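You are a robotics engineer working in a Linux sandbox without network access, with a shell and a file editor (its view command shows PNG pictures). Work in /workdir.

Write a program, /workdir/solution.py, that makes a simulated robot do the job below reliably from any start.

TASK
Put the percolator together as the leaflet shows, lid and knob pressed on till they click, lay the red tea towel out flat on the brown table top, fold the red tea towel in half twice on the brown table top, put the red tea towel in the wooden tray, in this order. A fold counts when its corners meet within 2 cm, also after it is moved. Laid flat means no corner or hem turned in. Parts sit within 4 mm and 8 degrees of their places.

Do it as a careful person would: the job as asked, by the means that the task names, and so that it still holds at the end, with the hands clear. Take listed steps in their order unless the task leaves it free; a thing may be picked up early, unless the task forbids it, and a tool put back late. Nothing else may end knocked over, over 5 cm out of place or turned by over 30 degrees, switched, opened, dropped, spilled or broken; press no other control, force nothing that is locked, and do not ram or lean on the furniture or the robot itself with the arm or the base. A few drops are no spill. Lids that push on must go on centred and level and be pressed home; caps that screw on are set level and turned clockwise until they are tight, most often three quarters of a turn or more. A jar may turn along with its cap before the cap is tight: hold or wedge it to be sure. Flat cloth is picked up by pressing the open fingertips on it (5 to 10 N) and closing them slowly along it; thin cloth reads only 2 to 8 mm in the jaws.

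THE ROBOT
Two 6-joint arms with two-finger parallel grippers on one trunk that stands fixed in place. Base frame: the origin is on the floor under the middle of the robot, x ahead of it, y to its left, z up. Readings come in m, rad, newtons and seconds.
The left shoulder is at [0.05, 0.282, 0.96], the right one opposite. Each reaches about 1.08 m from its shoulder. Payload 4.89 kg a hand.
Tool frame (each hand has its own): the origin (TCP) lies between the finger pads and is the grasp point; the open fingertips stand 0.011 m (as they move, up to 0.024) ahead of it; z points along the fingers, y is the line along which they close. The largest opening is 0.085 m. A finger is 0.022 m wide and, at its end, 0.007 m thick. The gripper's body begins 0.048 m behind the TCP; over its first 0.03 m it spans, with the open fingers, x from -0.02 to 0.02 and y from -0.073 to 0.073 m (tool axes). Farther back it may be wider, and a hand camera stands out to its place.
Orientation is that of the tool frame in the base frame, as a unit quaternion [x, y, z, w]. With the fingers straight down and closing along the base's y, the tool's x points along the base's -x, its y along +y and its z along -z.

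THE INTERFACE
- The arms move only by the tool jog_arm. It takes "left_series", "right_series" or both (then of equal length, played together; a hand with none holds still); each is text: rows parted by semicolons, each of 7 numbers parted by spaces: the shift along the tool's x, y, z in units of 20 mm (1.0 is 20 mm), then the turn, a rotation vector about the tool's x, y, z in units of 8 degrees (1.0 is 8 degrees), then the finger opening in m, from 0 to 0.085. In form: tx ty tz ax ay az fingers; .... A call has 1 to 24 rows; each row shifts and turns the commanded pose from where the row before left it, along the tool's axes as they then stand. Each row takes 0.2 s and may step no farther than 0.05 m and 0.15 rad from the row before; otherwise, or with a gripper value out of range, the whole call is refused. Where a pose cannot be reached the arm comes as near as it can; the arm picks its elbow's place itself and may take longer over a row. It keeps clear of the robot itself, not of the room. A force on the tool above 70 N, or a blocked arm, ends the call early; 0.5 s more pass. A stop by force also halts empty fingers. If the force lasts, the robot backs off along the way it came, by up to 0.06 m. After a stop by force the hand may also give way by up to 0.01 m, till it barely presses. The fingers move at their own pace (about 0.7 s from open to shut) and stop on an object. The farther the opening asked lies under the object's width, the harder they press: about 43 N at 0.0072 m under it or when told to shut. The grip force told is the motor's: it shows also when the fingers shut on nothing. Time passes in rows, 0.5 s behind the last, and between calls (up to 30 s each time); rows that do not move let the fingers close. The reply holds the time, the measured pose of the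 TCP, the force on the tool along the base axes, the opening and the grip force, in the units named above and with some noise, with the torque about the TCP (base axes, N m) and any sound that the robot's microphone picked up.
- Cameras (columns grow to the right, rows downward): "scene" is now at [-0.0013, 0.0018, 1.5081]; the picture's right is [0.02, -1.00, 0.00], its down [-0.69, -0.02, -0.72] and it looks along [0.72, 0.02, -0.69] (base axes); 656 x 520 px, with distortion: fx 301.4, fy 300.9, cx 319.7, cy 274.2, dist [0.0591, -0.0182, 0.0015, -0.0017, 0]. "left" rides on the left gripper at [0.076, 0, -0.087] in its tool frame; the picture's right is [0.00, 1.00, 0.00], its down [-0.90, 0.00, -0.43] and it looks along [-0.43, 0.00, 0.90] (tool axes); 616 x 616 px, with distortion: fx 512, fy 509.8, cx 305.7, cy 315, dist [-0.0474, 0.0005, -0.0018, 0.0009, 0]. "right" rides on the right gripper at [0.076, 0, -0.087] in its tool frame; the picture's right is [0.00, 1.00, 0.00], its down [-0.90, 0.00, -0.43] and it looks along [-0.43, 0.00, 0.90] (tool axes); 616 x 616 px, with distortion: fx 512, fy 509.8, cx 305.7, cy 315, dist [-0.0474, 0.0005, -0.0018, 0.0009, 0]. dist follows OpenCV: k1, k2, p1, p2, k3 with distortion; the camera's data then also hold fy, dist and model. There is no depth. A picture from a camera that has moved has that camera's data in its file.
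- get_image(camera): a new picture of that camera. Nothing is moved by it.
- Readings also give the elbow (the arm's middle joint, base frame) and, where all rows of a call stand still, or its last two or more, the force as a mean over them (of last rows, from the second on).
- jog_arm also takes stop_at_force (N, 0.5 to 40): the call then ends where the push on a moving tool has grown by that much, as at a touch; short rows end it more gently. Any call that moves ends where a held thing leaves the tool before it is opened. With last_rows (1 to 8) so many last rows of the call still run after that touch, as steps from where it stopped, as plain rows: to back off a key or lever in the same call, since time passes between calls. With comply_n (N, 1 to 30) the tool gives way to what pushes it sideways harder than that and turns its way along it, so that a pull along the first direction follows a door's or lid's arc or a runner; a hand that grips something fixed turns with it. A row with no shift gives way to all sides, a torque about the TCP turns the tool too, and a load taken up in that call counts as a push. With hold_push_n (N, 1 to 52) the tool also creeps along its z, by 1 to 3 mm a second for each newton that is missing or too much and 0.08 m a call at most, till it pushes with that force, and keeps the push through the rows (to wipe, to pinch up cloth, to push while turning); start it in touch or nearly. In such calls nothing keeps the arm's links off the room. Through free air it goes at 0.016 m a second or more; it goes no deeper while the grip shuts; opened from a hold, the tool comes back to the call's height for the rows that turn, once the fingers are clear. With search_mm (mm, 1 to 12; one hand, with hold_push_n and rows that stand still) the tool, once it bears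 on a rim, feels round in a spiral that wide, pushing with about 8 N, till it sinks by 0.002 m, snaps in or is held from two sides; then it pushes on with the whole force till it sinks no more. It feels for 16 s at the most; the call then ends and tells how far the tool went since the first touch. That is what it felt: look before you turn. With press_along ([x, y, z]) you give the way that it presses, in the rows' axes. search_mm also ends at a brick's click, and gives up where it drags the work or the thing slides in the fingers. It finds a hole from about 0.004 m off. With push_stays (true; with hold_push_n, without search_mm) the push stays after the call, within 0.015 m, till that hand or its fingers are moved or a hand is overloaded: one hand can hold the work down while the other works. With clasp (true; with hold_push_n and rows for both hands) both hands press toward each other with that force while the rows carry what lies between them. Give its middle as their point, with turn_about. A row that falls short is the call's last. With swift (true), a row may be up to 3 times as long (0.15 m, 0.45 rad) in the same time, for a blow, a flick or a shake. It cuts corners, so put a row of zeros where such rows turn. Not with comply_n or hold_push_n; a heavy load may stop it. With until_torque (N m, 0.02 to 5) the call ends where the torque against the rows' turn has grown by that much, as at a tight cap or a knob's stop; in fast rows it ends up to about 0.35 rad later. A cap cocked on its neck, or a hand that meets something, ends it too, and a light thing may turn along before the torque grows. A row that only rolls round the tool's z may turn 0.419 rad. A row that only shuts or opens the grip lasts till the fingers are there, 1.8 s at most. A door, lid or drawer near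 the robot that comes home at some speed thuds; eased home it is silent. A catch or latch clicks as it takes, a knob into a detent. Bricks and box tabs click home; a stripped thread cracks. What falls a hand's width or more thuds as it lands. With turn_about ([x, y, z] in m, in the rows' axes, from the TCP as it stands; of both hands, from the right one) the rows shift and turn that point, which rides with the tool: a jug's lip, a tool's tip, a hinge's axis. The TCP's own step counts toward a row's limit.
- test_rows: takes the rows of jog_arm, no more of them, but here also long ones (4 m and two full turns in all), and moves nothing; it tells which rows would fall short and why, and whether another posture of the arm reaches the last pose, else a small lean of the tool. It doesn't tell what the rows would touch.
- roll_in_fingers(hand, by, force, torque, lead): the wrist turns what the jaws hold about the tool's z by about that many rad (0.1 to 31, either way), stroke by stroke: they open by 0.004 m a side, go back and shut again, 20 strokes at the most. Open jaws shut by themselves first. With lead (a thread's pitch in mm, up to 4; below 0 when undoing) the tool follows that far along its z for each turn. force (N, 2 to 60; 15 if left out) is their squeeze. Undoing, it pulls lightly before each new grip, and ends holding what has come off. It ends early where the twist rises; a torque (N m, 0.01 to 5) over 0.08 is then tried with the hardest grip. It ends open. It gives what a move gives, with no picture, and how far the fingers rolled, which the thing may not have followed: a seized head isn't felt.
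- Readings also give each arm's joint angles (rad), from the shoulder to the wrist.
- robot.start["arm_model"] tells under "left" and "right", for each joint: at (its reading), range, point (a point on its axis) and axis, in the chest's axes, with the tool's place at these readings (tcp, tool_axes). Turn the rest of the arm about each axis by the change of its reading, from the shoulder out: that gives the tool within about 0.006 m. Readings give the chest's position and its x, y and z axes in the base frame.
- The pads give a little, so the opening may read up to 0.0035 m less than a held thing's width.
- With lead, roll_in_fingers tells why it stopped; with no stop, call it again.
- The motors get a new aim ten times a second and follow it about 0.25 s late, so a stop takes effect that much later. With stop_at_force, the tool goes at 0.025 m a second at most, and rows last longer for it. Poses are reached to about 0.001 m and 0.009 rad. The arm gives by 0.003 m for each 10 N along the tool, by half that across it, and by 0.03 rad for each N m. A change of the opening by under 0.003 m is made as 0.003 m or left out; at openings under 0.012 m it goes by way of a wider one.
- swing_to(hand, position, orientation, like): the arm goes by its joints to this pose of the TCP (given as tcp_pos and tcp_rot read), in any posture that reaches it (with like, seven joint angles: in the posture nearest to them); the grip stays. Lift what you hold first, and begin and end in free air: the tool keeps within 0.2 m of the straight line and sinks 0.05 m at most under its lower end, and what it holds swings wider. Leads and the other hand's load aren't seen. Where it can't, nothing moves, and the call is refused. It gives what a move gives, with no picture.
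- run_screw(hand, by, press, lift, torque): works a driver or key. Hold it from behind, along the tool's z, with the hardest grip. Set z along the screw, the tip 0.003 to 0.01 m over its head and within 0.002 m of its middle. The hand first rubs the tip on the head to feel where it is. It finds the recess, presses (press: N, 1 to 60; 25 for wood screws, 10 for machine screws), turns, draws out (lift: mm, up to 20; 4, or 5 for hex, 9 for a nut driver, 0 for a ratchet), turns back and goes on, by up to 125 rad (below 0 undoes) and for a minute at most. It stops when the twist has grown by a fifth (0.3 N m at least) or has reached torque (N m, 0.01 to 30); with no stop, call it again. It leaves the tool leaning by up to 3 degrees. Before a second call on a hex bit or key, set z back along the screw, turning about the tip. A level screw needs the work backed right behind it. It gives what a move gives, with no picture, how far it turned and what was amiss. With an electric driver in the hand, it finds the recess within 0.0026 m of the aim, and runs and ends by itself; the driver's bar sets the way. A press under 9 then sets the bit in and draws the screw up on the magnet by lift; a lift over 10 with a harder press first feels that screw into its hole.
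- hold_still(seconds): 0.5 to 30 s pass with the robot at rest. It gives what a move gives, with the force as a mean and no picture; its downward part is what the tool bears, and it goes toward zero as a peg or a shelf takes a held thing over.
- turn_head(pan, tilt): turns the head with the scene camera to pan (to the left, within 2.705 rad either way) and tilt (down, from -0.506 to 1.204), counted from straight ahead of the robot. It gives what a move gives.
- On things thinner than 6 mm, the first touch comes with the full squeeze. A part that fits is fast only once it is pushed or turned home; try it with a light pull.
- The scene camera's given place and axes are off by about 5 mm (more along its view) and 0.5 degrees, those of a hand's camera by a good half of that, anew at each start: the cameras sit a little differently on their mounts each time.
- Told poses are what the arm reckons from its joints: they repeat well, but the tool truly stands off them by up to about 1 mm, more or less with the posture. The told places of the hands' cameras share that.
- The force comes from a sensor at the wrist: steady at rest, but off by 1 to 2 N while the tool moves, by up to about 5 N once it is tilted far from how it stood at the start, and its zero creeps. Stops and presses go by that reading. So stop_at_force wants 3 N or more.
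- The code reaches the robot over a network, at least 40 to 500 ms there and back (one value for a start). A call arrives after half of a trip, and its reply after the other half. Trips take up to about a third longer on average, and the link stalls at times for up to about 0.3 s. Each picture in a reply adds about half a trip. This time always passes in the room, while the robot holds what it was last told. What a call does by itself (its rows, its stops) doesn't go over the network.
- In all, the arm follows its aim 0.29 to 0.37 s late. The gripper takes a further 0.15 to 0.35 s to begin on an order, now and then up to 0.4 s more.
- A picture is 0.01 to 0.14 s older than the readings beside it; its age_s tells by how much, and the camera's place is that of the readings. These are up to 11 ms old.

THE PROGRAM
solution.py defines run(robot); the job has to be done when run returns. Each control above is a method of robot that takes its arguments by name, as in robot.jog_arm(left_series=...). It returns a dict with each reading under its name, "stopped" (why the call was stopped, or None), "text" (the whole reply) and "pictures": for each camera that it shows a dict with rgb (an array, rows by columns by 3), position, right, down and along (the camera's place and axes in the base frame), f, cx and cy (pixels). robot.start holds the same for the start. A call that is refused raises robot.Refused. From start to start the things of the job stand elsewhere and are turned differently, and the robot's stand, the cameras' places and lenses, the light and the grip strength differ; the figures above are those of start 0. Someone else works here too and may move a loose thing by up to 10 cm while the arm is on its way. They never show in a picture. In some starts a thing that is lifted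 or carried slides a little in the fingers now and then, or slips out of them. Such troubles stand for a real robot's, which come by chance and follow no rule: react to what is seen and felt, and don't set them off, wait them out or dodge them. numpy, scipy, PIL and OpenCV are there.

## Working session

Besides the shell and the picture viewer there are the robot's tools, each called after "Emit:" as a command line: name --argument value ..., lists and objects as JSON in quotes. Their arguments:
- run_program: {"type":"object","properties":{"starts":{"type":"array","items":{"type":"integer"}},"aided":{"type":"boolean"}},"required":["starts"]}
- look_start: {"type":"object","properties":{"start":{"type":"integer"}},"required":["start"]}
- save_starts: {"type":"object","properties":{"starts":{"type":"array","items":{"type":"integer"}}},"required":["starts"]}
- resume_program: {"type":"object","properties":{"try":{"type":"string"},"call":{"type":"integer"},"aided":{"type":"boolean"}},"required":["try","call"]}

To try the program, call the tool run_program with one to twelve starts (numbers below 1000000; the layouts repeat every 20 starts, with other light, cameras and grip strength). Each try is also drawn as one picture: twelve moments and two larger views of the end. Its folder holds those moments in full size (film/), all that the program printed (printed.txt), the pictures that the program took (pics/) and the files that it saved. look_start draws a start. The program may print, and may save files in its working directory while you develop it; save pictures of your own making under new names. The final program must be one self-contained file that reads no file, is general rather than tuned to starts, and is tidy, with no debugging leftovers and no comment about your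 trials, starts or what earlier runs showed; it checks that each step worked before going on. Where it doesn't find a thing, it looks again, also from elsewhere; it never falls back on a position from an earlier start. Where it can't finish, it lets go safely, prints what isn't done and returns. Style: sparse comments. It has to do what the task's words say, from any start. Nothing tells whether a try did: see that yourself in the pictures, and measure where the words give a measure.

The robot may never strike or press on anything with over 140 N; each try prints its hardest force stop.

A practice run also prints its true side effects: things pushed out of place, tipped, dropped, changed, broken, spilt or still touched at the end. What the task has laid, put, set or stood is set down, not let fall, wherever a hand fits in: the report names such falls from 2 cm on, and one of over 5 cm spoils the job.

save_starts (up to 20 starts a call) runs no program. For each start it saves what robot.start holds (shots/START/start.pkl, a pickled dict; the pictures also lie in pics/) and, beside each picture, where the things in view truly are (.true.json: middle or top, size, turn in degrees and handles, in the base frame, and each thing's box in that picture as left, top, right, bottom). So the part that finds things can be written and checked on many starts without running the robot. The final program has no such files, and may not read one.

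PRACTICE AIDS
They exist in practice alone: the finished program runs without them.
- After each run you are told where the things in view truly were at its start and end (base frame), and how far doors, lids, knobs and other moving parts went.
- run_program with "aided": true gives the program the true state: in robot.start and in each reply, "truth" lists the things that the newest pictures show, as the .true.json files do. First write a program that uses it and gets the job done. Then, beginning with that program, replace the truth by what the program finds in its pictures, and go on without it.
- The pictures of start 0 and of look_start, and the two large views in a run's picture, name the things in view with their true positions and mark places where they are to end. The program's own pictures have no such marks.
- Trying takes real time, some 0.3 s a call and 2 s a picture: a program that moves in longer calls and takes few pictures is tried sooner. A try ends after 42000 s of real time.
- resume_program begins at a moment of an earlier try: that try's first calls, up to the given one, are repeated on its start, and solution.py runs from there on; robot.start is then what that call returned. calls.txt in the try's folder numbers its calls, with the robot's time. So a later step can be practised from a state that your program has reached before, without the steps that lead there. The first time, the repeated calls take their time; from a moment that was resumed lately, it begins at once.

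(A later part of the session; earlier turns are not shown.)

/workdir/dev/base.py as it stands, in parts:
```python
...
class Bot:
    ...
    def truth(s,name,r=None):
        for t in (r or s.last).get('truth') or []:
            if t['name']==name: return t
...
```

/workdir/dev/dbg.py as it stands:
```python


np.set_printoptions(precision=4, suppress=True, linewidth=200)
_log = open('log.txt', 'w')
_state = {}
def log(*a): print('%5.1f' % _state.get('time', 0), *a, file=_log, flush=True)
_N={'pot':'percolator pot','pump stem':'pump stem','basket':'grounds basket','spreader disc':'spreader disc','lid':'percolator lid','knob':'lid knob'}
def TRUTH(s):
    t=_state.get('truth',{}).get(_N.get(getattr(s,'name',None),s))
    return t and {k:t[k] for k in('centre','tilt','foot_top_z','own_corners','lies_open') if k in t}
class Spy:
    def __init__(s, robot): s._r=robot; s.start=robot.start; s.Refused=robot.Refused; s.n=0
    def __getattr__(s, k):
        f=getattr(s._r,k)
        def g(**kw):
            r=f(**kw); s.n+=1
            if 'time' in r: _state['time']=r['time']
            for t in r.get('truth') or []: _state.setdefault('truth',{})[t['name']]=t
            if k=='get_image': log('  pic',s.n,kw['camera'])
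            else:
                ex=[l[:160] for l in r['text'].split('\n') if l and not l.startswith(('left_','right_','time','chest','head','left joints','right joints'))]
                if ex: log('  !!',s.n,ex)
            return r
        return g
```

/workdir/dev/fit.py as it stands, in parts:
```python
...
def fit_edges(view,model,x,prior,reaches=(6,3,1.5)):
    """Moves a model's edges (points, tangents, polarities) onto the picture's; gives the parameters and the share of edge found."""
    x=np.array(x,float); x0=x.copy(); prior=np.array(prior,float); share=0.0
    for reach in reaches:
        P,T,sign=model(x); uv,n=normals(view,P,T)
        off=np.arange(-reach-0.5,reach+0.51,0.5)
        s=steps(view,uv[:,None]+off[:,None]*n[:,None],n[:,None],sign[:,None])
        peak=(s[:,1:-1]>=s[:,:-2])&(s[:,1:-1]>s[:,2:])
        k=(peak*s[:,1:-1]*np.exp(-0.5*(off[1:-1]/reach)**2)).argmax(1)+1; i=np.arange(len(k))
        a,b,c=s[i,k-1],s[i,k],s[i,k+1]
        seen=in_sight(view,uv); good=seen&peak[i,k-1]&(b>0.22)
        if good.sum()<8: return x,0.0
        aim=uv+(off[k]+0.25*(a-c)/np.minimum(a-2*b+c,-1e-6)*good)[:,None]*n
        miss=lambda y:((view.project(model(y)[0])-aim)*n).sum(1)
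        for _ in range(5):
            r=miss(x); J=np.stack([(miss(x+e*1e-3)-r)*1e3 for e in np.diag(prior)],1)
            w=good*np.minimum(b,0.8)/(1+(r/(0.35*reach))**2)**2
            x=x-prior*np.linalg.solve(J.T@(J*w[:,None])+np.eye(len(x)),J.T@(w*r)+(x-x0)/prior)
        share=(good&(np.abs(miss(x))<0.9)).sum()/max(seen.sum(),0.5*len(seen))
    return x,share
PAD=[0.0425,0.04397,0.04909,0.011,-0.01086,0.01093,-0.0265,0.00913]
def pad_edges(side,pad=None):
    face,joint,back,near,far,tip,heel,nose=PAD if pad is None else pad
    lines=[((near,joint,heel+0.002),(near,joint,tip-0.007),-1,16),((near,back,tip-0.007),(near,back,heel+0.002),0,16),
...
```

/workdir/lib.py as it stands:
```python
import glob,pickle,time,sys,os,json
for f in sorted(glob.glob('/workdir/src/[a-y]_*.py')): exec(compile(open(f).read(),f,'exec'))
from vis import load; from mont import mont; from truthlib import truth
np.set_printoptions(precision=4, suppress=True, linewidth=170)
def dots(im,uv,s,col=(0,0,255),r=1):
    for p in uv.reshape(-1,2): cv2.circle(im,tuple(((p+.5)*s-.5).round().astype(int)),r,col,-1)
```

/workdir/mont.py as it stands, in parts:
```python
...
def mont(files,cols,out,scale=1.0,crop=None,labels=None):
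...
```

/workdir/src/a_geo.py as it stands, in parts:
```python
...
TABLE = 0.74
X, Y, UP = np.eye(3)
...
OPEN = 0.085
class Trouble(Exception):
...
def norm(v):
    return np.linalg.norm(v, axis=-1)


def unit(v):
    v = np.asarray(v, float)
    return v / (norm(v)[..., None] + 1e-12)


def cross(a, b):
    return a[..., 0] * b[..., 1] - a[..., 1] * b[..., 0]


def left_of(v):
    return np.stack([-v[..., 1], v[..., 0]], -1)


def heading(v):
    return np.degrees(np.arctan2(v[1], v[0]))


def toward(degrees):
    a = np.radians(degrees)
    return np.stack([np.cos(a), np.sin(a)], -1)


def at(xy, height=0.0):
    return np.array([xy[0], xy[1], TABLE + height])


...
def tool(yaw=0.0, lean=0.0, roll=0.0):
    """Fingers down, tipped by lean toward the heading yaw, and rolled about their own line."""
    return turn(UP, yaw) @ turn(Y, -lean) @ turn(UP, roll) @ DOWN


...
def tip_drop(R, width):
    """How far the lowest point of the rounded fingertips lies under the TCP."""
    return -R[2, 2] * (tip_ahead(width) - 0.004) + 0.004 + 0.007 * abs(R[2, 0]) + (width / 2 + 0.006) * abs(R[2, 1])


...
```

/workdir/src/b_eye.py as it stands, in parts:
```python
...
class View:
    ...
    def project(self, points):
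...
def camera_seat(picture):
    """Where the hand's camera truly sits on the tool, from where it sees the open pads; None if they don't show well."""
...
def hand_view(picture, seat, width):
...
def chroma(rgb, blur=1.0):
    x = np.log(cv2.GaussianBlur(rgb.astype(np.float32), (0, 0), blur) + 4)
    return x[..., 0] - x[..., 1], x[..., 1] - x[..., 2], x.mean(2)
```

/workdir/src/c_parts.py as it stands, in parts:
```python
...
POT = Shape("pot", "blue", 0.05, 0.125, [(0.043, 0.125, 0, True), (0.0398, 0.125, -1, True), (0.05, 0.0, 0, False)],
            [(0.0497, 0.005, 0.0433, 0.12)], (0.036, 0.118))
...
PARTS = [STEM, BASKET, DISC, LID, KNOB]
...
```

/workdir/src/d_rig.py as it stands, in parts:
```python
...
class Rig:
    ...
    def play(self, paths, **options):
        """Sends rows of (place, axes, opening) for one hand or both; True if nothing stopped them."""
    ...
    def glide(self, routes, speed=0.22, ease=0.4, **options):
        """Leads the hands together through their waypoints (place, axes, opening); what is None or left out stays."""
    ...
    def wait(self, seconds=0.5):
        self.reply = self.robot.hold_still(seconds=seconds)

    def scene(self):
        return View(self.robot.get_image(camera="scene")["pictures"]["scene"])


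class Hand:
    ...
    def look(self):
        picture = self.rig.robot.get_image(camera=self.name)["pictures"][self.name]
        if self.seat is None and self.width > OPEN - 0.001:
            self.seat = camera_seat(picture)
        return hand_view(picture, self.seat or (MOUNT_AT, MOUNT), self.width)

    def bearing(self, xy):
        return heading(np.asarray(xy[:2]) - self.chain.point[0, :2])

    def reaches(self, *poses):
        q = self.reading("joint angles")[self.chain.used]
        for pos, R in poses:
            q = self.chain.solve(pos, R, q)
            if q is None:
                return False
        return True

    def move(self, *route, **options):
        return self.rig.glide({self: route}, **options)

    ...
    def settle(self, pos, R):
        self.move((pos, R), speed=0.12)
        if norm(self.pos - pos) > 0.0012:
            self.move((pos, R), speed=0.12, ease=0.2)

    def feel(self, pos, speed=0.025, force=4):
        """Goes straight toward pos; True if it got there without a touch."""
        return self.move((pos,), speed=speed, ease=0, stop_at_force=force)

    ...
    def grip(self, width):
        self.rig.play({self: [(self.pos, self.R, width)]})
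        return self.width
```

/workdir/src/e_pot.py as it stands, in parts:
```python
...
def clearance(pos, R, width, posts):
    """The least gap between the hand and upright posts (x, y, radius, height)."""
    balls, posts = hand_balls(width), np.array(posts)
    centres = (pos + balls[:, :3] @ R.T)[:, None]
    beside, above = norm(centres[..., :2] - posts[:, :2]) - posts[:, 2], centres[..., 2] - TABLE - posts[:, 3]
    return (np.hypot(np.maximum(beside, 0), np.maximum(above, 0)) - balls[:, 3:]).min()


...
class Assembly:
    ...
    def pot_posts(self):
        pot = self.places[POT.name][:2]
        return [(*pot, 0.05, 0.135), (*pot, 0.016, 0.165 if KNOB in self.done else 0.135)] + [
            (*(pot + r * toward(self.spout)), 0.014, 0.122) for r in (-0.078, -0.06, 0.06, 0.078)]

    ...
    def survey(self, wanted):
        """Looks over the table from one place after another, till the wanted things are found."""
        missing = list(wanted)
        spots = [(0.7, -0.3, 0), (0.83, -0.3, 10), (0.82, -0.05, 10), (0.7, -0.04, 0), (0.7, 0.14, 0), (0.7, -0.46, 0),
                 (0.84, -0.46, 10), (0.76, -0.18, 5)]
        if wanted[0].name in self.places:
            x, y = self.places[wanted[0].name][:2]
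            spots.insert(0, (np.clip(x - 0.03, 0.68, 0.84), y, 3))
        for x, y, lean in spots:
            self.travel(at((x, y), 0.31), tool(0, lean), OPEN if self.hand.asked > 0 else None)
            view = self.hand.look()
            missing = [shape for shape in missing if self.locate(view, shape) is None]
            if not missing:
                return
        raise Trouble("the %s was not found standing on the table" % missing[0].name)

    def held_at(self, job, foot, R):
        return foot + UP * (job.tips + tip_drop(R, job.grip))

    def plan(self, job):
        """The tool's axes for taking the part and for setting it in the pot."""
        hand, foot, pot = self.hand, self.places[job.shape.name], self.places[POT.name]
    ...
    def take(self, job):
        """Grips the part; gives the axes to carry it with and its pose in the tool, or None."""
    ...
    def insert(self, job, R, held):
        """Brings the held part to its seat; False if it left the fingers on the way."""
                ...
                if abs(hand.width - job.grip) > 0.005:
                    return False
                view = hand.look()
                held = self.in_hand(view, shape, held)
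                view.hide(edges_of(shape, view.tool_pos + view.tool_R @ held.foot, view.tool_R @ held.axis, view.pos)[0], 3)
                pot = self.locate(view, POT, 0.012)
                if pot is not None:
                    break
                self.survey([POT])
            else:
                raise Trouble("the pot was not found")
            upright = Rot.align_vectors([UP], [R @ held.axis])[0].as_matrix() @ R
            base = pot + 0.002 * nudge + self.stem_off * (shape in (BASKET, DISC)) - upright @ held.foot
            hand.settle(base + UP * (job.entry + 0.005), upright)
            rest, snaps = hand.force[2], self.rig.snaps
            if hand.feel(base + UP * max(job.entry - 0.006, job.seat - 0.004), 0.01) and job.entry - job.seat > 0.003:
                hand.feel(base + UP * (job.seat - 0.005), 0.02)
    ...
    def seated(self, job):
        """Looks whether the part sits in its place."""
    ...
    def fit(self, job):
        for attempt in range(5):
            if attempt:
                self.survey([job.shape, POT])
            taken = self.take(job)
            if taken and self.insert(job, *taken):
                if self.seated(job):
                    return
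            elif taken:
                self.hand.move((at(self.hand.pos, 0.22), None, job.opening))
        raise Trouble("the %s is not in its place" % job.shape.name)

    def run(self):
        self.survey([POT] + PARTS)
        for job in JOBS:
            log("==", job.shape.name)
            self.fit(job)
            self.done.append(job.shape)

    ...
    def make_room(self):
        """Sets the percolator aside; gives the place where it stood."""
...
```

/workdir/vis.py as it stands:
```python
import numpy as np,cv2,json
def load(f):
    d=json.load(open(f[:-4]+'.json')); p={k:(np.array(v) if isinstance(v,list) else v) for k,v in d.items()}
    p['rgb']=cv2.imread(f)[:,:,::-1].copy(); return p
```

```bash
cd /workdir && python3 - <<'E'
s=open('src/e_pot.py').read()
s=s.replace('''        """Looks over the table from one place after another, till the wanted things are found."""''','''        """Looks over the table from one place after another; gives the wanted things that it doesn't find."""''')
s=s.replace('''            if not missing:
                return
        raise Trouble("the %s was not found standing on the table" % missing[0].name)
''','''            if not missing:
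                break
        return missing

    def find(self, *wanted):
        missing = self.survey(wanted)
        if missing:
            raise Trouble("the %s was not found standing on the table" % missing[0].name)
''')
s=s.replace("self.survey([POT])","self.find(POT)").replace("self.survey([POT] + PARTS)","self.find(POT, *PARTS)")
s=s.replace('''        for attempt in range(5):
            if attempt:
                self.survey([job.shape, POT])
            taken = self.take(job)
            if taken and self.insert(job, *taken):
                if self.seated(job):
                    return
            elif taken:
                self.hand.move((at(self.hand.pos, 0.22), None, job.opening))
''','''        for _ in range(5):
            taken = self.take(job)
            if taken and self.insert(job, *taken):
                if self.seated(job) or self.survey([job.shape]):
                    return
            else:
                self.hand.move((at(self.hand.pos, 0.22), None, job.opening))
                self.find(job.shape, POT)
''')
open('src/e_pot.py','w').write(s)
E
cat > src/f_cloth.py <<'E'


# Seeing the towel and the tray

PLAN_AT, PLAN_SIZE = np.array([0.56, -0.55]), (660, 1350)
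Tip = namedtuple("Tip", "at edges angle score")
Sight = namedtuple("Sight", "mask whole centre tips")
Oblong = namedtuple("Oblong", "centre along length width")


def on_plan(pixels):
    return np.asarray(pixels, float)[..., ::-1] * 0.001 + PLAN_AT


def plan_of(view, height=0.0):
    """The picture as seen from straight above, a pixel to the millimetre, and where it shows anything."""
    rows, columns = np.mgrid[0:PLAN_SIZE[0]:5, 0:PLAN_SIZE[1]:5] + 2
    uv = view.project(np.dstack([on_plan(np.dstack([columns, rows])), np.full(rows.shape, TABLE + height)]))
    uv = cv2.resize(uv.astype(np.float32), PLAN_SIZE[::-1])
    return cv2.remap(view.rgb, uv, None, cv2.INTER_LINEAR), cv2.remap(view.mask, uv, None, cv2.INTER_NEAREST) > 0


def disk(radius):
    return cv2.getStructuringElement(cv2.MORPH_ELLIPSE, (2 * radius + 1, 2 * radius + 1))


def opened(mask, radius):
    return cv2.morphologyEx(mask.astype(np.uint8), cv2.MORPH_OPEN, disk(radius))


def contour(mask):
    return max(cv2.findContours(mask.astype(np.uint8), cv2.RETR_EXTERNAL, cv2.CHAIN_APPROX_NONE)[0], key=cv2.contourArea)


def filled(mask):
    return cv2.drawContours(np.zeros(mask.shape, np.uint8), [contour(mask)], 0, 1, -1) > 0


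def against_wood(rgb, seen):
    """Redness, yellowness and lightness over those of the table top, and where that shows."""
    layers = np.array(chroma(rgb))
    wood = seen & (layers[1] - 0.3 * layers[0] > np.percentile((layers[1] - 0.3 * layers[0])[seen], 50))
    for _ in range(3):
        red, yellow, light = layers - np.median(layers[:, wood][:, ::7], 1)[:, None, None]
        wood = seen & (np.abs(yellow - 0.3 * red) < 0.12) & (np.abs(red) < 0.17)
    return red, yellow, light, wood


def cloth_mask(rgb, seen):
    """The towel's red checks, and the pale stripes and hems beside them."""
    red, yellow, light, wood = against_wood(rgb, seen)
    hue = yellow - 0.3 * red
    checks = opened(seen & (red > 0.2) & (hue < -0.15) & (light > -0.6), 2)
    if checks.sum() < 600:
        return np.zeros_like(seen), red
    near = cv2.distanceTransform(1 - checks, cv2.DIST_L2, 3) < 28
    weight = np.where(near, 0.05, 1).astype(np.float32) * wood

    def spread(image):
        return cv2.resize(cv2.GaussianBlur(cv2.resize(image, None, fx=0.125, fy=0.125, interpolation=cv2.INTER_AREA), (0, 0), 4), PLAN_SIZE[::-1])

    cut = 0.55 * np.median(hue[checks > 0]) + 0.45 * spread(hue * weight) / (spread(weight) + 1e-6)
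    mask = opened(seen & near & (hue < cut) & (red > -0.62) & ((light > -0.25) | (red > -0.1)), 1)
    count, labels = cv2.connectedComponents(cv2.morphologyEx(mask, cv2.MORPH_CLOSE, disk(2)))
    votes = np.bincount(labels[checks > 0], minlength=count)[1:]
    return (filled(labels == votes.argmax() + 1) if count > 1 else np.zeros_like(seen)), red


def outline(mask):
    """Points a millimetre apart round the mask, in pixels."""
    c = ndi.gaussian_filter1d(contour(mask)[:, 0].astype(float), 1.2, axis=0, mode="wrap")
    c = np.vstack([c, c[:1]])
    t = np.r_[0, np.cumsum(norm(np.diff(c, axis=0)))]
    return np.stack([np.interp(np.arange(0, t[-1]), t, c[:, i]) for i in (0, 1)], 1)


def find_tips(mask, seen, redness):
    """The outline's sharp points, scored by how much they look like a corner of the weave."""
    c = outline(mask)
    before, after = unit(c - np.roll(c, 12, 0)), unit(np.roll(c, -12, 0) - c)
    bend = np.degrees(np.arctan2(np.sign(cross(c, np.roll(c, -1, 0)).sum()) * cross(before, after), (before * after).sum(1)))
    slope = cv2.Sobel(redness, cv2.CV_32F, 1, 0, ksize=5) + 1j * cv2.Sobel(redness, cv2.CV_32F, 0, 1, ksize=5)
    inner = np.argwhere(cv2.erode(mask.astype(np.uint8), disk(4)))
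    room = cv2.distanceTransform(seen.astype(np.uint8), cv2.DIST_L2, 3)
    tips = []
    for i in np.flatnonzero((bend > 40) & (bend == ndi.maximum_filter1d(bend, 21, mode="wrap"))):
        sides = [c[(i + way * np.arange(5, 30)) % len(c)] for way in (1, -1)]
        middles = [side.mean(0) for side in sides]
        fits = [np.linalg.svd(side - middle, full_matrices=False) for side, middle in zip(sides, middles)]
        edges = [vt[0] * np.sign(vt[0] @ (middle - c[i])) for (_, _, vt), middle in zip(fits, middles)]
        angle = np.degrees(np.arccos(np.clip(edges[0] @ edges[1], -1, 1)))
        if not 15 < angle < 140 or room[int(c[i, 1]), int(c[i, 0])] < 8:
            continue
        point = middles[0] + edges[0] * cross(middles[1] - middles[0], edges[1]) / cross(*edges)
        blunt, wavy = norm(point - c[i]), max(s[1] for _, s, _ in fits) / 5
        g = slope[tuple(inner[norm(inner - c[i, ::-1]) < 48].T)]
        weave = (np.abs(g) ** 2 * np.exp(4j * np.angle(g))).sum() / ((np.abs(g) ** 2).sum() + 1e-9)
        square = min((weave * np.exp(-4j * np.arctan2(e[1], e[0]))).real for e in edges)
        score = square - abs(angle - 90) / 40 - max(0, wavy - 0.3) / 2 - max(0, blunt - 2.5) / 8
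        tips.append(Tip(on_plan(point if blunt < 6 else c[i]), [e[::-1] for e in edges], angle, score))
    return sorted(tips, key=lambda tip: -tip.score)


def see_towel(views):
    """What these views together show of the towel, or None."""
    mask, seen, redness = np.ones(PLAN_SIZE, bool), np.zeros(PLAN_SIZE, bool), np.zeros(PLAN_SIZE, np.float32)
    for view in views:
        rgb, shown = plan_of(view)
        cloth, red = cloth_mask(rgb, shown)
        mask &= cloth | ~shown
        seen |= shown
        redness[shown] = red[shown]
    mask = opened(mask & seen, 1)
    if mask.sum() < 1000:
        return None
    mask = filled(mask)
    whole = not (cv2.dilate(mask.astype(np.uint8), disk(3)) & ~seen).any()
    return Sight(mask, whole, on_plan(np.argwhere(mask).mean(0)[::-1]), find_tips(mask, seen, redness))


def oblong(mask):
    a, b, c, _ = on_plan(cv2.boxPoints(cv2.minAreaRect(contour(mask))))
    long, short = sorted((b - a, c - b), key=norm, reverse=True)
    return Oblong((a + c) / 2, unit(long), norm(long), norm(short))


def see_tray(view):
    rgb, seen = plan_of(view, 0.02)
    red, yellow, light, _ = against_wood(rgb, seen)
    mask = opened(seen & (light > 0.22) & (yellow - 0.3 * red > -0.14) & (red < 0.05), 2)
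    mask = opened(cv2.morphologyEx(mask, cv2.MORPH_CLOSE, disk(8)), 10)
    return oblong(mask) if mask.sum() > 20000 else None
E
cat > t8.py <<'E'
exec(open('lib.py').read())
ims=[]
for i in range(20):
    t=truth(i); v=View(load('shots/%d/pics/000_scene.png'%i)); t0=time.time()
    s=see_towel([v]); tr=see_tray(v); T=t['wooden tray inside']
    print(i,s and s.centre,t['red tea towel']['centre'][:2],tr and ((tr.centre-T['top'][:2]).round(3),round((heading(tr.along)-T['yaw'])%180),round(tr.length,3),round(tr.width,3)),round(time.time()-t0,1))
    im=plan_of(v)[0][:,:,::-1].copy()
    if s: cv2.drawContours(im,[contour(s.mask)],0,(0,255,0),2)
    for k in t['red tea towel']['own_corners']: cv2.circle(im,tuple(((np.array(k[:2])-PLAN_AT)*1000)[::-1].astype(int)),5,(255,0,0),-1)
    ims.append(im[::-1,::-1][60:,100:1000])
mont(ims,4,'v/a.png',0.4)
E
python3 t8.py
```

```text
0 [0.9138 0.0686] [0.885, 0.067] (array([0.004, 0.016]), 90, np.float64(0.319), np.float64(0.235)) 0.5
1 [0.9744 0.1133] [0.915, 0.123] (array([0.021, 0.004]), 90, np.float64(0.328), np.float64(0.236)) 0.4
2 [0.8952 0.1596] [0.868, 0.134] (array([0.02 , 0.025]), 90, np.float64(0.312), np.float64(0.257)) 0.4
3 [0.8849 0.1229] [0.848, 0.129] (array([0.01 , 0.002]), 90, np.float64(0.323), np.float64(0.228)) 0.4
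4 [0.9272 0.1264] [0.903, 0.127] (array([0.003, 0.005]), 90, np.float64(0.314), np.float64(0.241)) 0.4
5 [0.8261 0.1499] [0.813, 0.149] (array([-0.003,  0.004]), 90, np.float64(0.319), np.float64(0.224)) 0.4
6 [0.9125 0.1524] [0.869, 0.138] (array([0.02 , 0.018]), 90, np.float64(0.319), np.float64(0.257)) 0.4
7 [0.8883 0.1351] [0.856, 0.155] (array([ 0.013, -0.005]), 90, np.float64(0.308), np.float64(0.245)) 0.4
8 [0.8611 0.1278] [0.833, 0.127] (array([-0.016,  0.01 ]), 90, np.float64(0.32), np.float64(0.225)) 0.4
9 [0.9058 0.1135] [0.894, 0.124] (array([-0.012, -0.006]), 89, np.float64(0.318), np.float64(0.225)) 0.4
10 [0.9692 0.1186] [0.923, 0.129] (array([0.018, 0.009]), 90, np.float64(0.317), np.float64(0.252)) 0.4
11 [0.8761 0.1264] [0.848, 0.126] (array([0.012, 0.003]), 89, np.float64(0.324), np.float64(0.228)) 0.4
12 [0.8603 0.1142] [0.842, 0.127] (array([-0.011, -0.009]), 90, np.float64(0.318), np.float64(0.224)) 0.4
13 [0.9728 0.1837] [0.938, 0.18] (array([0.013, 0.015]), 90, np.float64(0.314), np.float64(0.252)) 0.4
14 [0.9101 0.1111] [0.877, 0.115] (array([ 0.007, -0.005]), 90, np.float64(0.313), np.float64(0.233)) 0.4
15 [0.9154 0.1514] [0.901, 0.158] (array([-0.013,  0.079]), 179, np.float64(0.391), np.float64(0.313)) 0.4
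16 [0.9033 0.0477] [0.88, 0.064] (array([ 0.002, -0.007]), 89, np.float64(0.32), np.float64(0.224)) 0.4
17 [0.9574 0.0898] [0.909, 0.109] (array([0.022, 0.007]), 90, np.float64(0.325), np.float64(0.236)) 0.4
18 [0.8736 0.1035] [0.848, 0.111] (array([0.005, 0.005]), 90, np.float64(0.317), np.float64(0.242)) 0.3
19 [0.9324 0.1987] [0.872, 0.203] (array([0.023, 0.015]), 90, np.float64(0.335), np.float64(0.23)) 0.4
```

View /workdir/v/a.png

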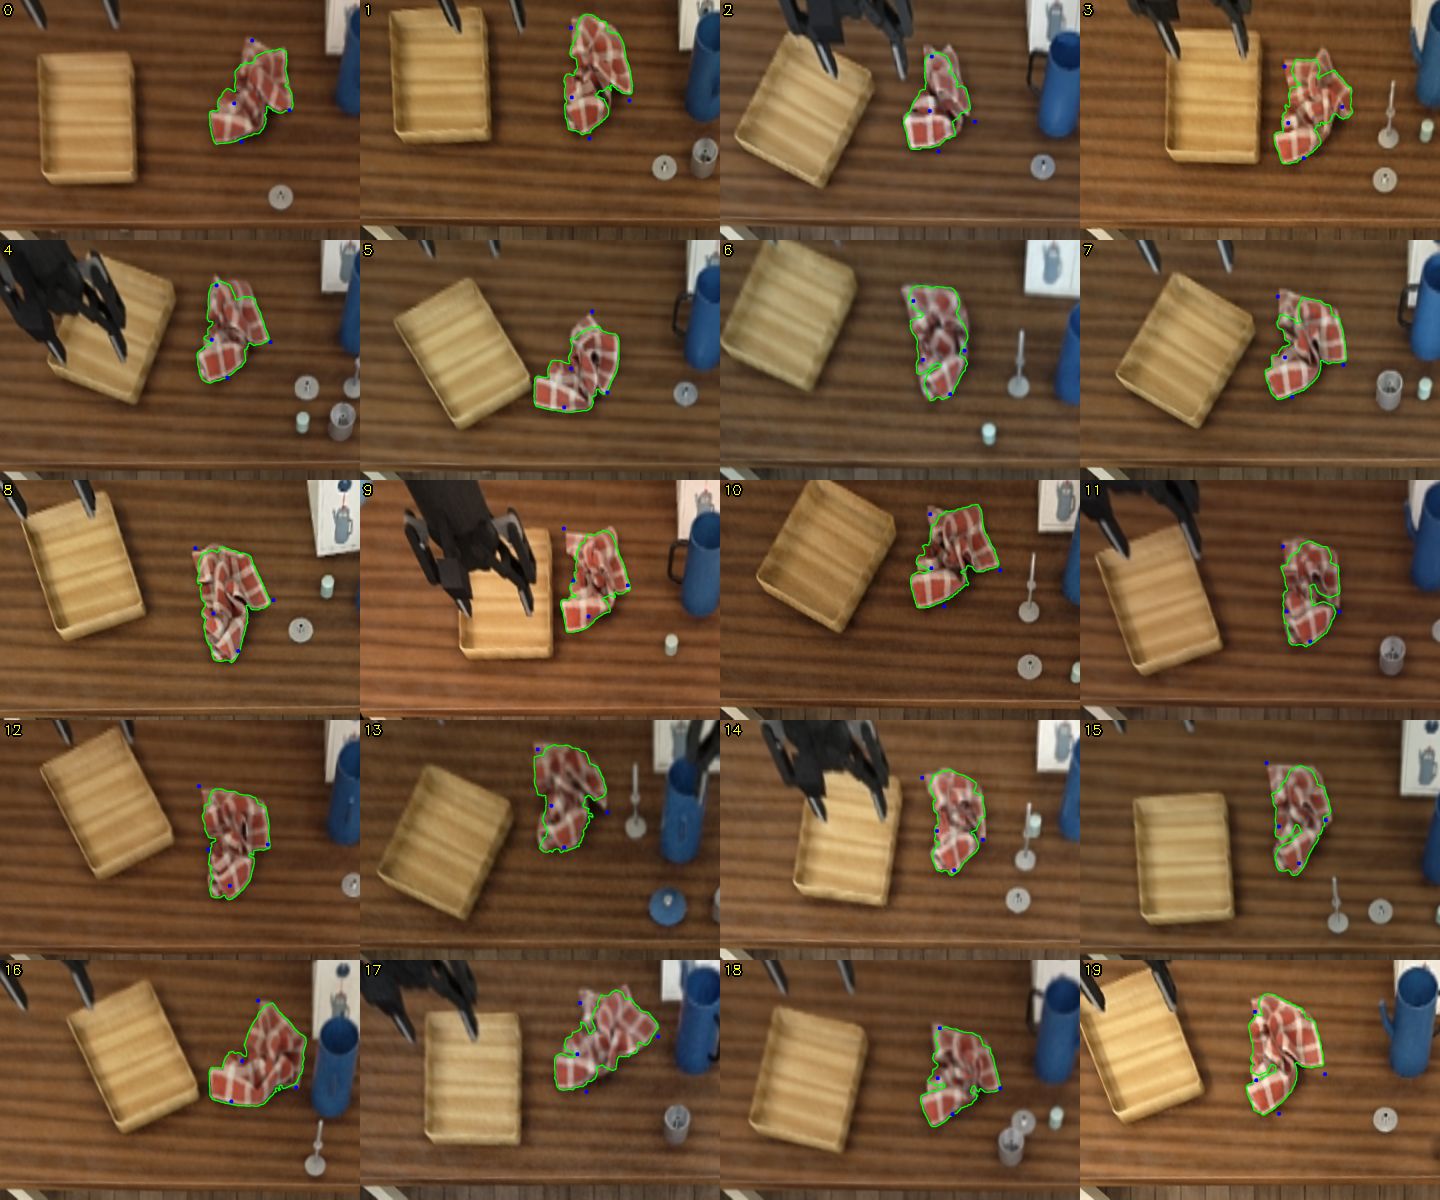

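```bash
cd /workdir && python3 - <<'E'
s=open('src/f_cloth.py').read()
s=s[:s.index('def see_tray')]+'''def corners_of(shape, margin=0.0):
    along, across = shape.along * (shape.length / 2 + margin), left_of(shape.along) * (shape.width / 2 + margin)
    return shape.centre + np.array([along + across, along - across, -along - across, across - along])


def see_tray(view):
    """The place where a tray's outline best covers the pale wood in the picture, or None."""
    rgb, seen = plan_of(view, 0.02)
    red, yellow, light, _ = against_wood(rgb, seen)
    pale = np.clip((light - 0.2) * 8, -1, 1) * seen
    pale = cv2.resize(np.where((yellow - 0.3 * red > -0.14) & (red < 0.05), pale, np.minimum(pale, 0)).astype(np.float32),
                      None, fx=1 / 3, fy=1 / 3, interpolation=cv2.INTER_AREA)
    offsets = (np.dstack(np.mgrid[-70:71, -70:71])) * 0.003
    best, tray = 0.35, None
    for along in toward(np.arange(-90, 90, 3)):
        outside = np.maximum(np.abs(offsets @ along) - TRAY[0] / 2, np.abs(offsets @ left_of(along)) - TRAY[1] / 2)
        rim = np.where(np.abs(outside) < 0.025, -np.sign(outside), 0.2 * (outside < 0)).astype(np.float32)
        score = cv2.filter2D(pale, -1, rim / np.abs(rim).sum(), borderType=cv2.BORDER_CONSTANT)
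        _, top, _, pixel = cv2.minMaxLoc(score)
        if top > best:
            best, tray = top, Oblong(on_plan(np.array(pixel) * 3 + 1), along, *TRAY)
    log("tray", tray, best)
    return tray
'''
s=s.replace('Tip = namedtuple','TRAY = 0.29, 0.22\nTip = namedtuple')
open('src/f_cloth.py','w').write(s)
s=open('lib.py').read()
s=s.replace("from vis import","def log(*a): pass\nfrom vis import")
open('lib.py','w').write(s)
E
cat > t8.py <<'E'
exec(open('lib.py').read())
def log(*a): print('%.2f'%a[2],end=' ')
for i in range(20):
    t=truth(i); T=t['wooden tray inside']
    for c in ('scene','left'):
        p=load('shots/%d/pics/000_%s.png'%(i,c)); v=View(p) if c=='scene' else hand_view(p,camera_seat(p),0.085); t0=time.time()
        tr=see_tray(v)
        print(i,tr and ((tr.centre-T['top'][:2]).round(3),round((heading(tr.along)-T['yaw'])%180)),round(time.time()-t0,1),end=' | ')
    print()
E
python3 t8.py
```

```text
0.62 0 (array([0.019, 0.016]), 92) 0.7 | 0.52 0 (array([-0.005, -0.002]), 92) 0.6 | 
0.58 1 (array([ 0.004, -0.002]), 87) 0.7 | 0.37 1 (array([-0.005, -0.002]), 90) 0.6 | 
0.57 2 (array([0.019, 0.022]), 97) 0.7 | 0.40 2 (array([ 0.007, -0.008]), 91) 0.6 | 
0.60 3 (array([-0.007,  0.   ]), 92) 0.7 | 0.55 3 (array([-0.001, -0.003]), 92) 0.6 | 
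0.51 4 (array([-0.008,  0.001]), 90) 0.6 | 0.46 4 (array([-0.005,  0.001]), 90) 0.6 | 
0.75 5 (array([0.002, 0.007]), 89) 0.7 | 0.55 5 (array([-0.001, -0.005]), 89) 0.6 | 
0.56 6 (array([0.001, 0.01 ]), 91) 0.6 | 0.49 6 (array([ 0.007, -0.005]), 91) 0.6 | 
0.67 7 (array([0.019, 0.001]), 90) 0.6 | 0.56 7 (array([ 0.004, -0.005]), 90) 0.6 | 
0.62 8 (array([-0.028,  0.008]), 90) 0.7 | 0.56 8 (array([-0.004, -0.004]), 90) 0.6 | 
0.49 9 (array([-0.024, -0.006]), 89) 0.6 | 0.51 9 (array([-0.006, -0.   ]), 89) 0.6 | 
0.55 10 (array([0.018, 0.008]), 98) 0.7 | 0.56 10 (array([ 0.009, -0.004]), 89) 0.6 | 
0.64 11 (array([-0.003, -0.004]), 88) 0.7 | 0.53 11 (array([-0.006, -0.004]), 91) 0.6 | 
0.73 12 (array([-0.008, -0.009]), 90) 0.7 | 0.60 12 (array([-0.002, -0.003]), 90) 0.6 | 
0.59 13 (array([0.014, 0.01 ]), 94) 0.7 | 0.65 13 (array([ 0.008, -0.002]), 91) 0.6 | 
0.66 14 (array([-0.004, -0.004]), 89) 0.7 | 0.53 14 (array([ 0.011, -0.004]), 89) 0.6 | 
0.73 15 (array([-0.004, -0.   ]), 89) 0.7 | 0.65 15 (array([-0.001, -0.   ]), 92) 0.6 | 
0.69 16 (array([-0.009, -0.012]), 88) 0.7 | 0.72 16 (array([ 0.003, -0.003]), 88) 0.6 | 
0.65 17 (array([0.005, 0.003]), 91) 0.6 | 0.61 17 (array([0.011, 0.   ]), 91) 0.6 | 
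0.62 18 (array([0.005, 0.003]), 94) 0.7 | 0.50 18 (array([ 0.008, -0.003]), 91) 0.6 | 
0.61 19 (array([0.006, 0.004]), 90) 0.5 | 0.44 19 (array([-0.006, -0.005]), 90) 0.4 | 
```

```bash
cd /workdir && sed -i 's/best, tray = 0.35, None/best, tray = 0.3, None/' src/f_cloth.py && cat > src/g_towel.py <<'E'


# Spreading, folding and putting away the towel

FRONT = 0.61
LONG, SHORT = 0.35, 0.25
# spot: where the jaws shut; sweep: how far they travel to it while they shut; R: the tool's axes
Pinch = namedtuple("Pinch", "spot sweep R span")


def flat3(xy):
    return np.r_[xy[:2], 0.0]


def facing(camera_side, lean=0.0):
    """Fingers down with the camera toward this side, leaning by lean away from it."""
    return tool(heading(-np.asarray(camera_side)), lean)


def on_tips(xy, R, height, width=0.0):
    """The TCP's place for the fingertips at this height over the table."""
    return at(xy, height + tip_drop(R, width))


class Towel:
    def __init__(self, rig, posts):
        self.rig, self.hands, self.posts = rig, (rig.left, rig.right), posts
        self.tray, self.centre = None, np.array([0.88, 0.1])

    def fly(self, goals, lift=0.1):
        """Takes the hands to their poses from above; a hand that has none gets out of the way."""
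        routes = {}
        for hand in self.hands:
            pos, R, width = goals.get(hand) or (at((0.6, 0.45 * hand.side), 0.36), tool(), OPEN)
            routes[hand] = [(at(hand.pos, max(hand.pos[2] - TABLE, lift)),), (at(pos, max(pos[2] - TABLE, 0.14)), R, width), (pos,)]
        return self.rig.glide(routes)

    def overlook(self, centre):
        x = np.clip(centre[0] - 0.075, 0.66, 0.72)
        R = tool(0, np.clip(np.degrees(np.arctan((centre[0] - 0.075 - x) / 0.47)), 0, 25))
        self.fly({hand: (at((x, np.clip(centre[1], -0.15, 0.3) + 0.14 * hand.side), 0.38), R, OPEN) for hand in self.hands})
        return [hand.look() for hand in self.hands]

    def survey(self):
        for retry in (None, (0.78, 0.0), (0.95, 0.1), (0.85, 0.35), (0.8, -0.2)):
            sight = see_towel(self.overlook(self.centre if retry is None else retry))
            if sight and not sight.whole:
                sight = see_towel(self.overlook(sight.centre))
            if sight:
                self.centre = sight.centre
                log("sight", sight.whole, sight.centre, [(t.at.round(3).tolist(), round(t.angle), round(t.score, 2)) for t in sight.tips], TRUTH("red tea towel"))
                return sight
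        raise Trouble("the towel was not found")

    def find_tray(self):
        guess = self.tray or see_tray(self.rig.scene())
        for x, y in ([guess.centre] if guess else []) + [(0.87, 0.42), (0.87, 0.62), (0.87, 0.25)]:
            self.fly({self.rig.left: (at((min(x - 0.1, 0.76), y), 0.36), tool(0, 8), OPEN)})
            self.tray = see_tray(self.rig.left.look())
            if self.tray:
                return
        raise Trouble("the tray was not found")

    def lane(self, length):
        """The y to lay something so long about, between the tray and the percolator."""
        lo, hi = max(p[1] + p[2] for p in self.posts) + 0.1, corners_of(self.tray)[:, 1].min() - 0.035
        return min(max(0.0, lo + length / 2), hi - length / 2)

    def fits(self, hand, pinch):
        rim = np.vstack([np.linspace(a, b, 20) for a, b in zip(corners_of(self.tray), np.roll(corners_of(self.tray), 1, 0))])
        posts = self.posts + [(*p, 0.002, 0.03) for p in rim] + [(*pinch.spot, 5, -0.006)]
        low = [on_tips(xy, pinch.R, 0, pinch.span) for xy in (pinch.spot - pinch.sweep, pinch.spot)]
        return (pinch.spot[0] > FRONT + 0.012 and min(clearance(p, pinch.R, pinch.span, posts) for p in low) > 0.003
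                and hand.reaches((low[0] + UP * 0.12, pinch.R), (low[0], pinch.R), (low[1], pinch.R)))

    def aim(self, hand, spot, sweep, sides, span=0.03, leans=(0, 10, -10, 20, -20, 30, -30)):
        """A pinch there that the hand can make, with its camera toward one of these sides."""
        options = (Pinch(spot, sweep, facing(side, lean), span) for side in sides for lean in leans)
        return next((pinch for pinch in options if self.fits(hand, pinch)), None)

    def at_tip(self, hand, tip):
        axis = unit(tip.edges[0] + tip.edges[1])
        return self.aim(hand, tip.at + 0.028 * axis, np.zeros(2), (-axis, axis))

    def at_hem(self, hand, tip, other, body):
        """A pinch across the hem that runs from this corner to the other."""
        along = unit(other - tip.at)
        hem = max(tip.edges, key=lambda edge: edge @ along)
        inward = left_of(hem) * np.sign(left_of(hem) @ (tip.edges[0] + tip.edges[1]))
        return self.aim(hand, tip.at + 0.02 * hem + 0.037 * inward, 0.015 * inward, (-hem, hem))

    def pinch(self, pinches):
        """Pinches the cloth up with one hand after the other; gives the hands that hold it."""
        self.fly({hand: (on_tips(p.spot - p.sweep, p.R, 0.03, p.span), p.R, p.span) for hand, p in pinches.items()})
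        for hand, p in pinches.items():
            hand.look()
            hand.settle(on_tips(p.spot - p.sweep, p.R, 0.012, p.span), p.R)
            hand.feel(hand.pos - UP * 0.02, 0.015)
            start = hand.pos
            log("touch", hand.name, start, hand.force)
            shares = np.r_[0, 0, np.linspace(0, 1, int(p.span / 0.005) + 1)[1:], 1, 1]
            self.rig.play({hand: [(start + flat3(p.sweep) * max(0, s - 0.2 * (s < 1)), p.R, p.span * (1 - s)) for s in shares]},
                          hold_push_n=7, press_along=list(-p.R[2]))
            log("pinch", hand.name, hand.pos, hand.force, hand.width)
            hand.move((hand.pos + UP * 0.009, None, 0), speed=0.05, ease=0.2)
            hand.look()
            log("lifted", hand.pos, hand.width, TRUTH("red tea towel"))
        return self.holding(pinches)

    def holding(self, hands):
        return [hand for hand in hands if hand.asked == 0 and hand.width > 0.0006]

    def let_go(self, hands):
        for hand in hands:
            hand.look()
        log("down", [h.pos for h in hands], TRUTH("red tea towel"))
        self.rig.play({hand: [(hand.pos, hand.R, width) for width in (0.015, 0.03, 0.045, 0.045)] for hand in hands})
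        for hand in hands:
            hand.look()
        self.rig.glide({hand: [(hand.pos - 0.05 * hand.R[:, 2],)] for hand in hands}, speed=0.1)

    def trail(self, hand):
        """Hangs the towel from one hand and draws it down along the table, so that the far corner trails."""
        way, end = np.array([0.0, hand.side]), self.lane(0.46) + 0.2 * hand.side
        top = at((0.75, end - 0.47 * hand.side), 0.47)
        self.fly({hand: (hand.pos, hand.R, 0)}, 0) if False else None
        ends = [(at((0.75, end - 0.1 * hand.side), 0.1), facing(side, 25 * np.sign(side @ way))) for side in (way, -way)]
        side = way if hand.reaches((top, tool(hand.bearing(top), 40)), ends[0]) else -way
        R = tool(hand.bearing(top), 40, 0 if side is way else 170 * hand.side)
        rise = at(0.5 * (hand.pos + top)[:2], 0.3)
        if hand.move((hand.pos + UP * 0.05,), (rise, tool(hand.bearing(rise), 25)), (top, R)):
            self.rig.wait()
            self.rig.scene()
            log("hung", hand.pos, hand.width, TRUTH("red tea towel"))
            hand.move((top + flat3(way) * 0.05 - UP * 0.06,), (at((0.75, end - 0.08 * hand.side), 0.07), facing(side, 20 * np.sign(side @ way))),
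                      (on_tips((0.75, end), facing(side), 0.004), facing(side)), speed=0.15)
        self.let_go([hand])

    def lay(self, gap, drop, way):
        """Hangs the towel between both hands and lays it down toward the robot (way -1) or away from it (way 1)."""
        middle = self.lane(gap + 0.05)
        first, last = (0.94, 0.675) if way < 0 else (0.645, 0.885)
        routes, downs = {}, {}
        for hand in self.hands:
            y, camera = middle + hand.side * gap / 2, np.sign(hand.R[1, 0])
            def axes(lean):
                return tool(0, lean, -90 * camera)
            routes[hand] = [(hand.pos + UP * 0.04,), (at((0.8, y), drop + 0.07), axes(10)), (at((first, y), drop + 0.05), axes(25 * (way < 0)))]
            downs[hand] = [(at((first + way * 0.02, y), drop + 0.015),), (at((last - way * 0.05, y), 0.055), axes(20 * (way < 0))),
                           (on_tips((last, y), axes(0), 0.004), axes(0))]
        if self.rig.glide(routes, speed=0.18):
            self.rig.wait()
            self.rig.scene()
            log("hung", [(h.pos, h.width, h.force) for h in self.hands], TRUTH("red tea towel"))
        holding = self.holding(self.hands)
        if len(holding) == 2:
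            self.rig.glide(downs, speed=0.12)
            self.let_go(self.hands)
        else:
            self.recover(holding)

    def recover(self, holding):
        if holding:
            hand = holding[0]
            other = self.hands[hand is self.rig.left]
            other.grip(0.045)
            other.move((other.pos + UP * 0.06,), (at((0.6, 0.45 * other.side), 0.36), tool(), OPEN))
            self.trail(hand)

    def drag(self, sight):
        """Takes the heap where it lies thick and hangs it out."""
        depth = cv2.distanceTransform(sight.mask.astype(np.uint8), cv2.DIST_L2, 3)
        pixels = np.argwhere(depth > 0.6 * depth.max())[::40]
        for spot in on_plan(pixels[np.argsort(-pixels[:, 0])][:, ::-1]):
            for hand in self.hands[::1 if spot[1] > 0 else -1]:
                p = self.aim(hand, spot, np.zeros(2), [-toward(hand.bearing(spot))], 0.06, (0, 10, 20))
                if p:
                    self.fly({hand: (on_tips(spot, p.R, 0.06, p.span), p.R, p.span)})
                    hand.feel(on_tips(spot, p.R, 0.004, p.span))
                    hand.grip(0)
                    log("heap", hand.pos, hand.width)
                    return self.trail(hand) if self.holding([hand]) else self.let_go([hand])
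        raise Trouble("the towel is out of reach")

    def flat_corners(self, sight):
        """The corners in their order round the towel if it lies flat, else None."""
        shape = oblong(sight.mask)
        found = [min(sight.tips, key=lambda tip: norm(tip.at - corner), default=None) for corner in corners_of(shape)]
        log("flat?", shape, sight.mask.sum() * 1e-6 / shape.length / shape.width)
        if shape.length > 0.34 and shape.width > 0.235 and sight.mask.sum() * 1e-6 > 0.93 * shape.length * shape.width and all(
                tip and norm(tip.at - corner) < 0.02 and abs(tip.angle - 90) < 15 for tip, corner in zip(found, corners_of(shape))):
            return found

    def pairs(self, sight):
        """Ways to take two corners, the most promising first: (pinches, gap, drop, way)."""
        options = []
        for a in sight.tips:
            for b in sight.tips:
                line = a.at - b.at
                if line[1] < 0.6 * norm(line) or not 0.3 < norm(line) < 0.47:
                    continue
                diagonal = norm(line) > 0.385
                options.append((a.score + b.score - 3 * diagonal + 0.5 * min(a.score, b.score), a, b, diagonal))
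        for _, a, b, diagonal in sorted(options, key=lambda o: -o[0]):
            pinches = {}
            for hand, tip, other in ((self.rig.left, a, b), (self.rig.right, b, a)):
                pinches[hand] = self.at_tip(hand, tip) if diagonal or tip.angle < 65 else self.at_hem(hand, tip, other.at, sight.centre)
            if all(pinches.values()):
                gap = norm(pinches[self.rig.left].spot - pinches[self.rig.right].spot)
                gap += max(0, (0.43 if diagonal else LONG) - norm(a.at - b.at))
                way = -1 if diagonal or cross(a.at - b.at, sight.centre - b.at) < 0 else 1
                log("pair", a.at, b.at, diagonal, gap, way)
                return pinches, gap, 0.2 if diagonal else 0.225, way

    def spread(self):
        for _ in range(7):
            sight = self.survey()
            corners = self.flat_corners(sight)
            if corners:
                return corners
            sight = sight._replace(tips=TRUE_TIPS(sight.tips))
            pair = self.pairs(sight)
            if pair:
                holding = self.pinch(pair[0])
                if len(holding) == 2:
                    self.lay(*pair[1:])
                else:
                    self.let_go(self.hands)
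                continue
            options = ((hand, self.at_tip(hand, tip)) for tip in sight.tips for hand in self.hands[::1 if tip.at[1] > 0.05 else -1])
            hand, pinch = next((o for o in options if o[1]), (None, None))
            if not pinch:
                self.drag(sight)
            elif self.pinch({hand: pinch}):
                self.trail(hand)
            else:
                self.let_go([hand])
            self.centre = np.array([0.77, self.lane(0.4)])
        raise Trouble("the towel does not lie flat")
E
python3 - <<'E'
s=open('/workdir/src/g_towel.py').read()
s=s.replace('''        self.fly({hand: (hand.pos, hand.R, 0)}, 0) if False else None\n''','')
open('/workdir/src/g_towel.py','w').write(s)
E
cat >> dev/dbg.py <<'E'
def TRUE_TIPS(tips):
    k=np.array(_state['truth']['red tea towel']['own_corners'])
    return [t for t in tips if norm(k[:,:2]-t.at).min()<0.013]
E
sed -i "s/_N.get(getattr(s,'name',None),s)/_N.get(getattr(s,'name',None),s)/; s/for k in('centre','tilt','foot_top_z','own_corners','lies_open')/for k in(('own_corners','lies_open','top_z') if 'own_corners' in t else ('centre','tilt','foot_top_z'))/" dev/dbg.py
cat > dev/r2.py <<'E'
def run(robot):
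    rig=Rig(Spy(robot))
    try:
        pot=Assembly(rig); pot.run(); home=pot.make_room()
        log('STATE',pot.places[POT.name].tolist(),pot.spout)
        towel=Towel(rig,pot.pot_posts()); towel.find_tray(); towel.spread()
    except Trouble as e: print(e)
E
python3 - <<'E'
exec(open('/workdir/lib.py').read())
st=pickle.load(open('/workdir/shots/0/start.pkl','rb'))
class Rb: start=st
rig=Rig(Rb)
for hand in (rig.left,rig.right):
  for mid in (0,-0.06,0.05):
    way=np.array([0.0,hand.side]); end=mid+0.2*hand.side; top=at((0.75,end-0.47*hand.side),0.47)
    print(hand.name,top,[hand.reaches((top,tool(hand.bearing(top),l))) for l in (20,30,40,50,60)],hand.reaches((top,tool(hand.bearing(top),40)),(at((0.75,end),0.03),facing(way))),
      [hand.reaches((at((x,mid+hand.side*0.16),0.275),tool(0,l,-90*hand.side))) for x,l in ((0.94,25),(0.94,35),(0.645,0),(0.8,10))],hand.reaches((at((0.885,mid+hand.side*0.16),0.03),tool(0,0,-90*hand.side))),hand.reaches((at((0.72,mid+hand.side*0.14),0.38),tool(0,0))))
  print([hand.reaches((at((0.72,y+hand.side*0.14),0.38),tool(0,l))) for y,l in ((0.1,10),(0.2,10),(0.3,10),(0.2,0),(-0.15,0))])
E
```

```text
left [ 0.75 -0.27  1.21] [False, False, False, True, True] False [True, True, True, True] True True
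left [ 0.75 -0.33  1.21] [False, False, False, False, True] False [True, True, True, True] True True
left [ 0.75 -0.22  1.21] [False, False, True, True, True] True [True, True, True, True] True True
[True, True, True, True, True]
right [0.75 0.27 1.21] [False, False, False, True, True] False [True, True, True, True] True True
right [0.75 0.21 1.21] [False, False, True, True, True] True [True, True, True, True] True True
right [0.75 0.32 1.21] [False, False, False, False, True] False [True, True, True, True] True True
[True, True, False, False, True]
```

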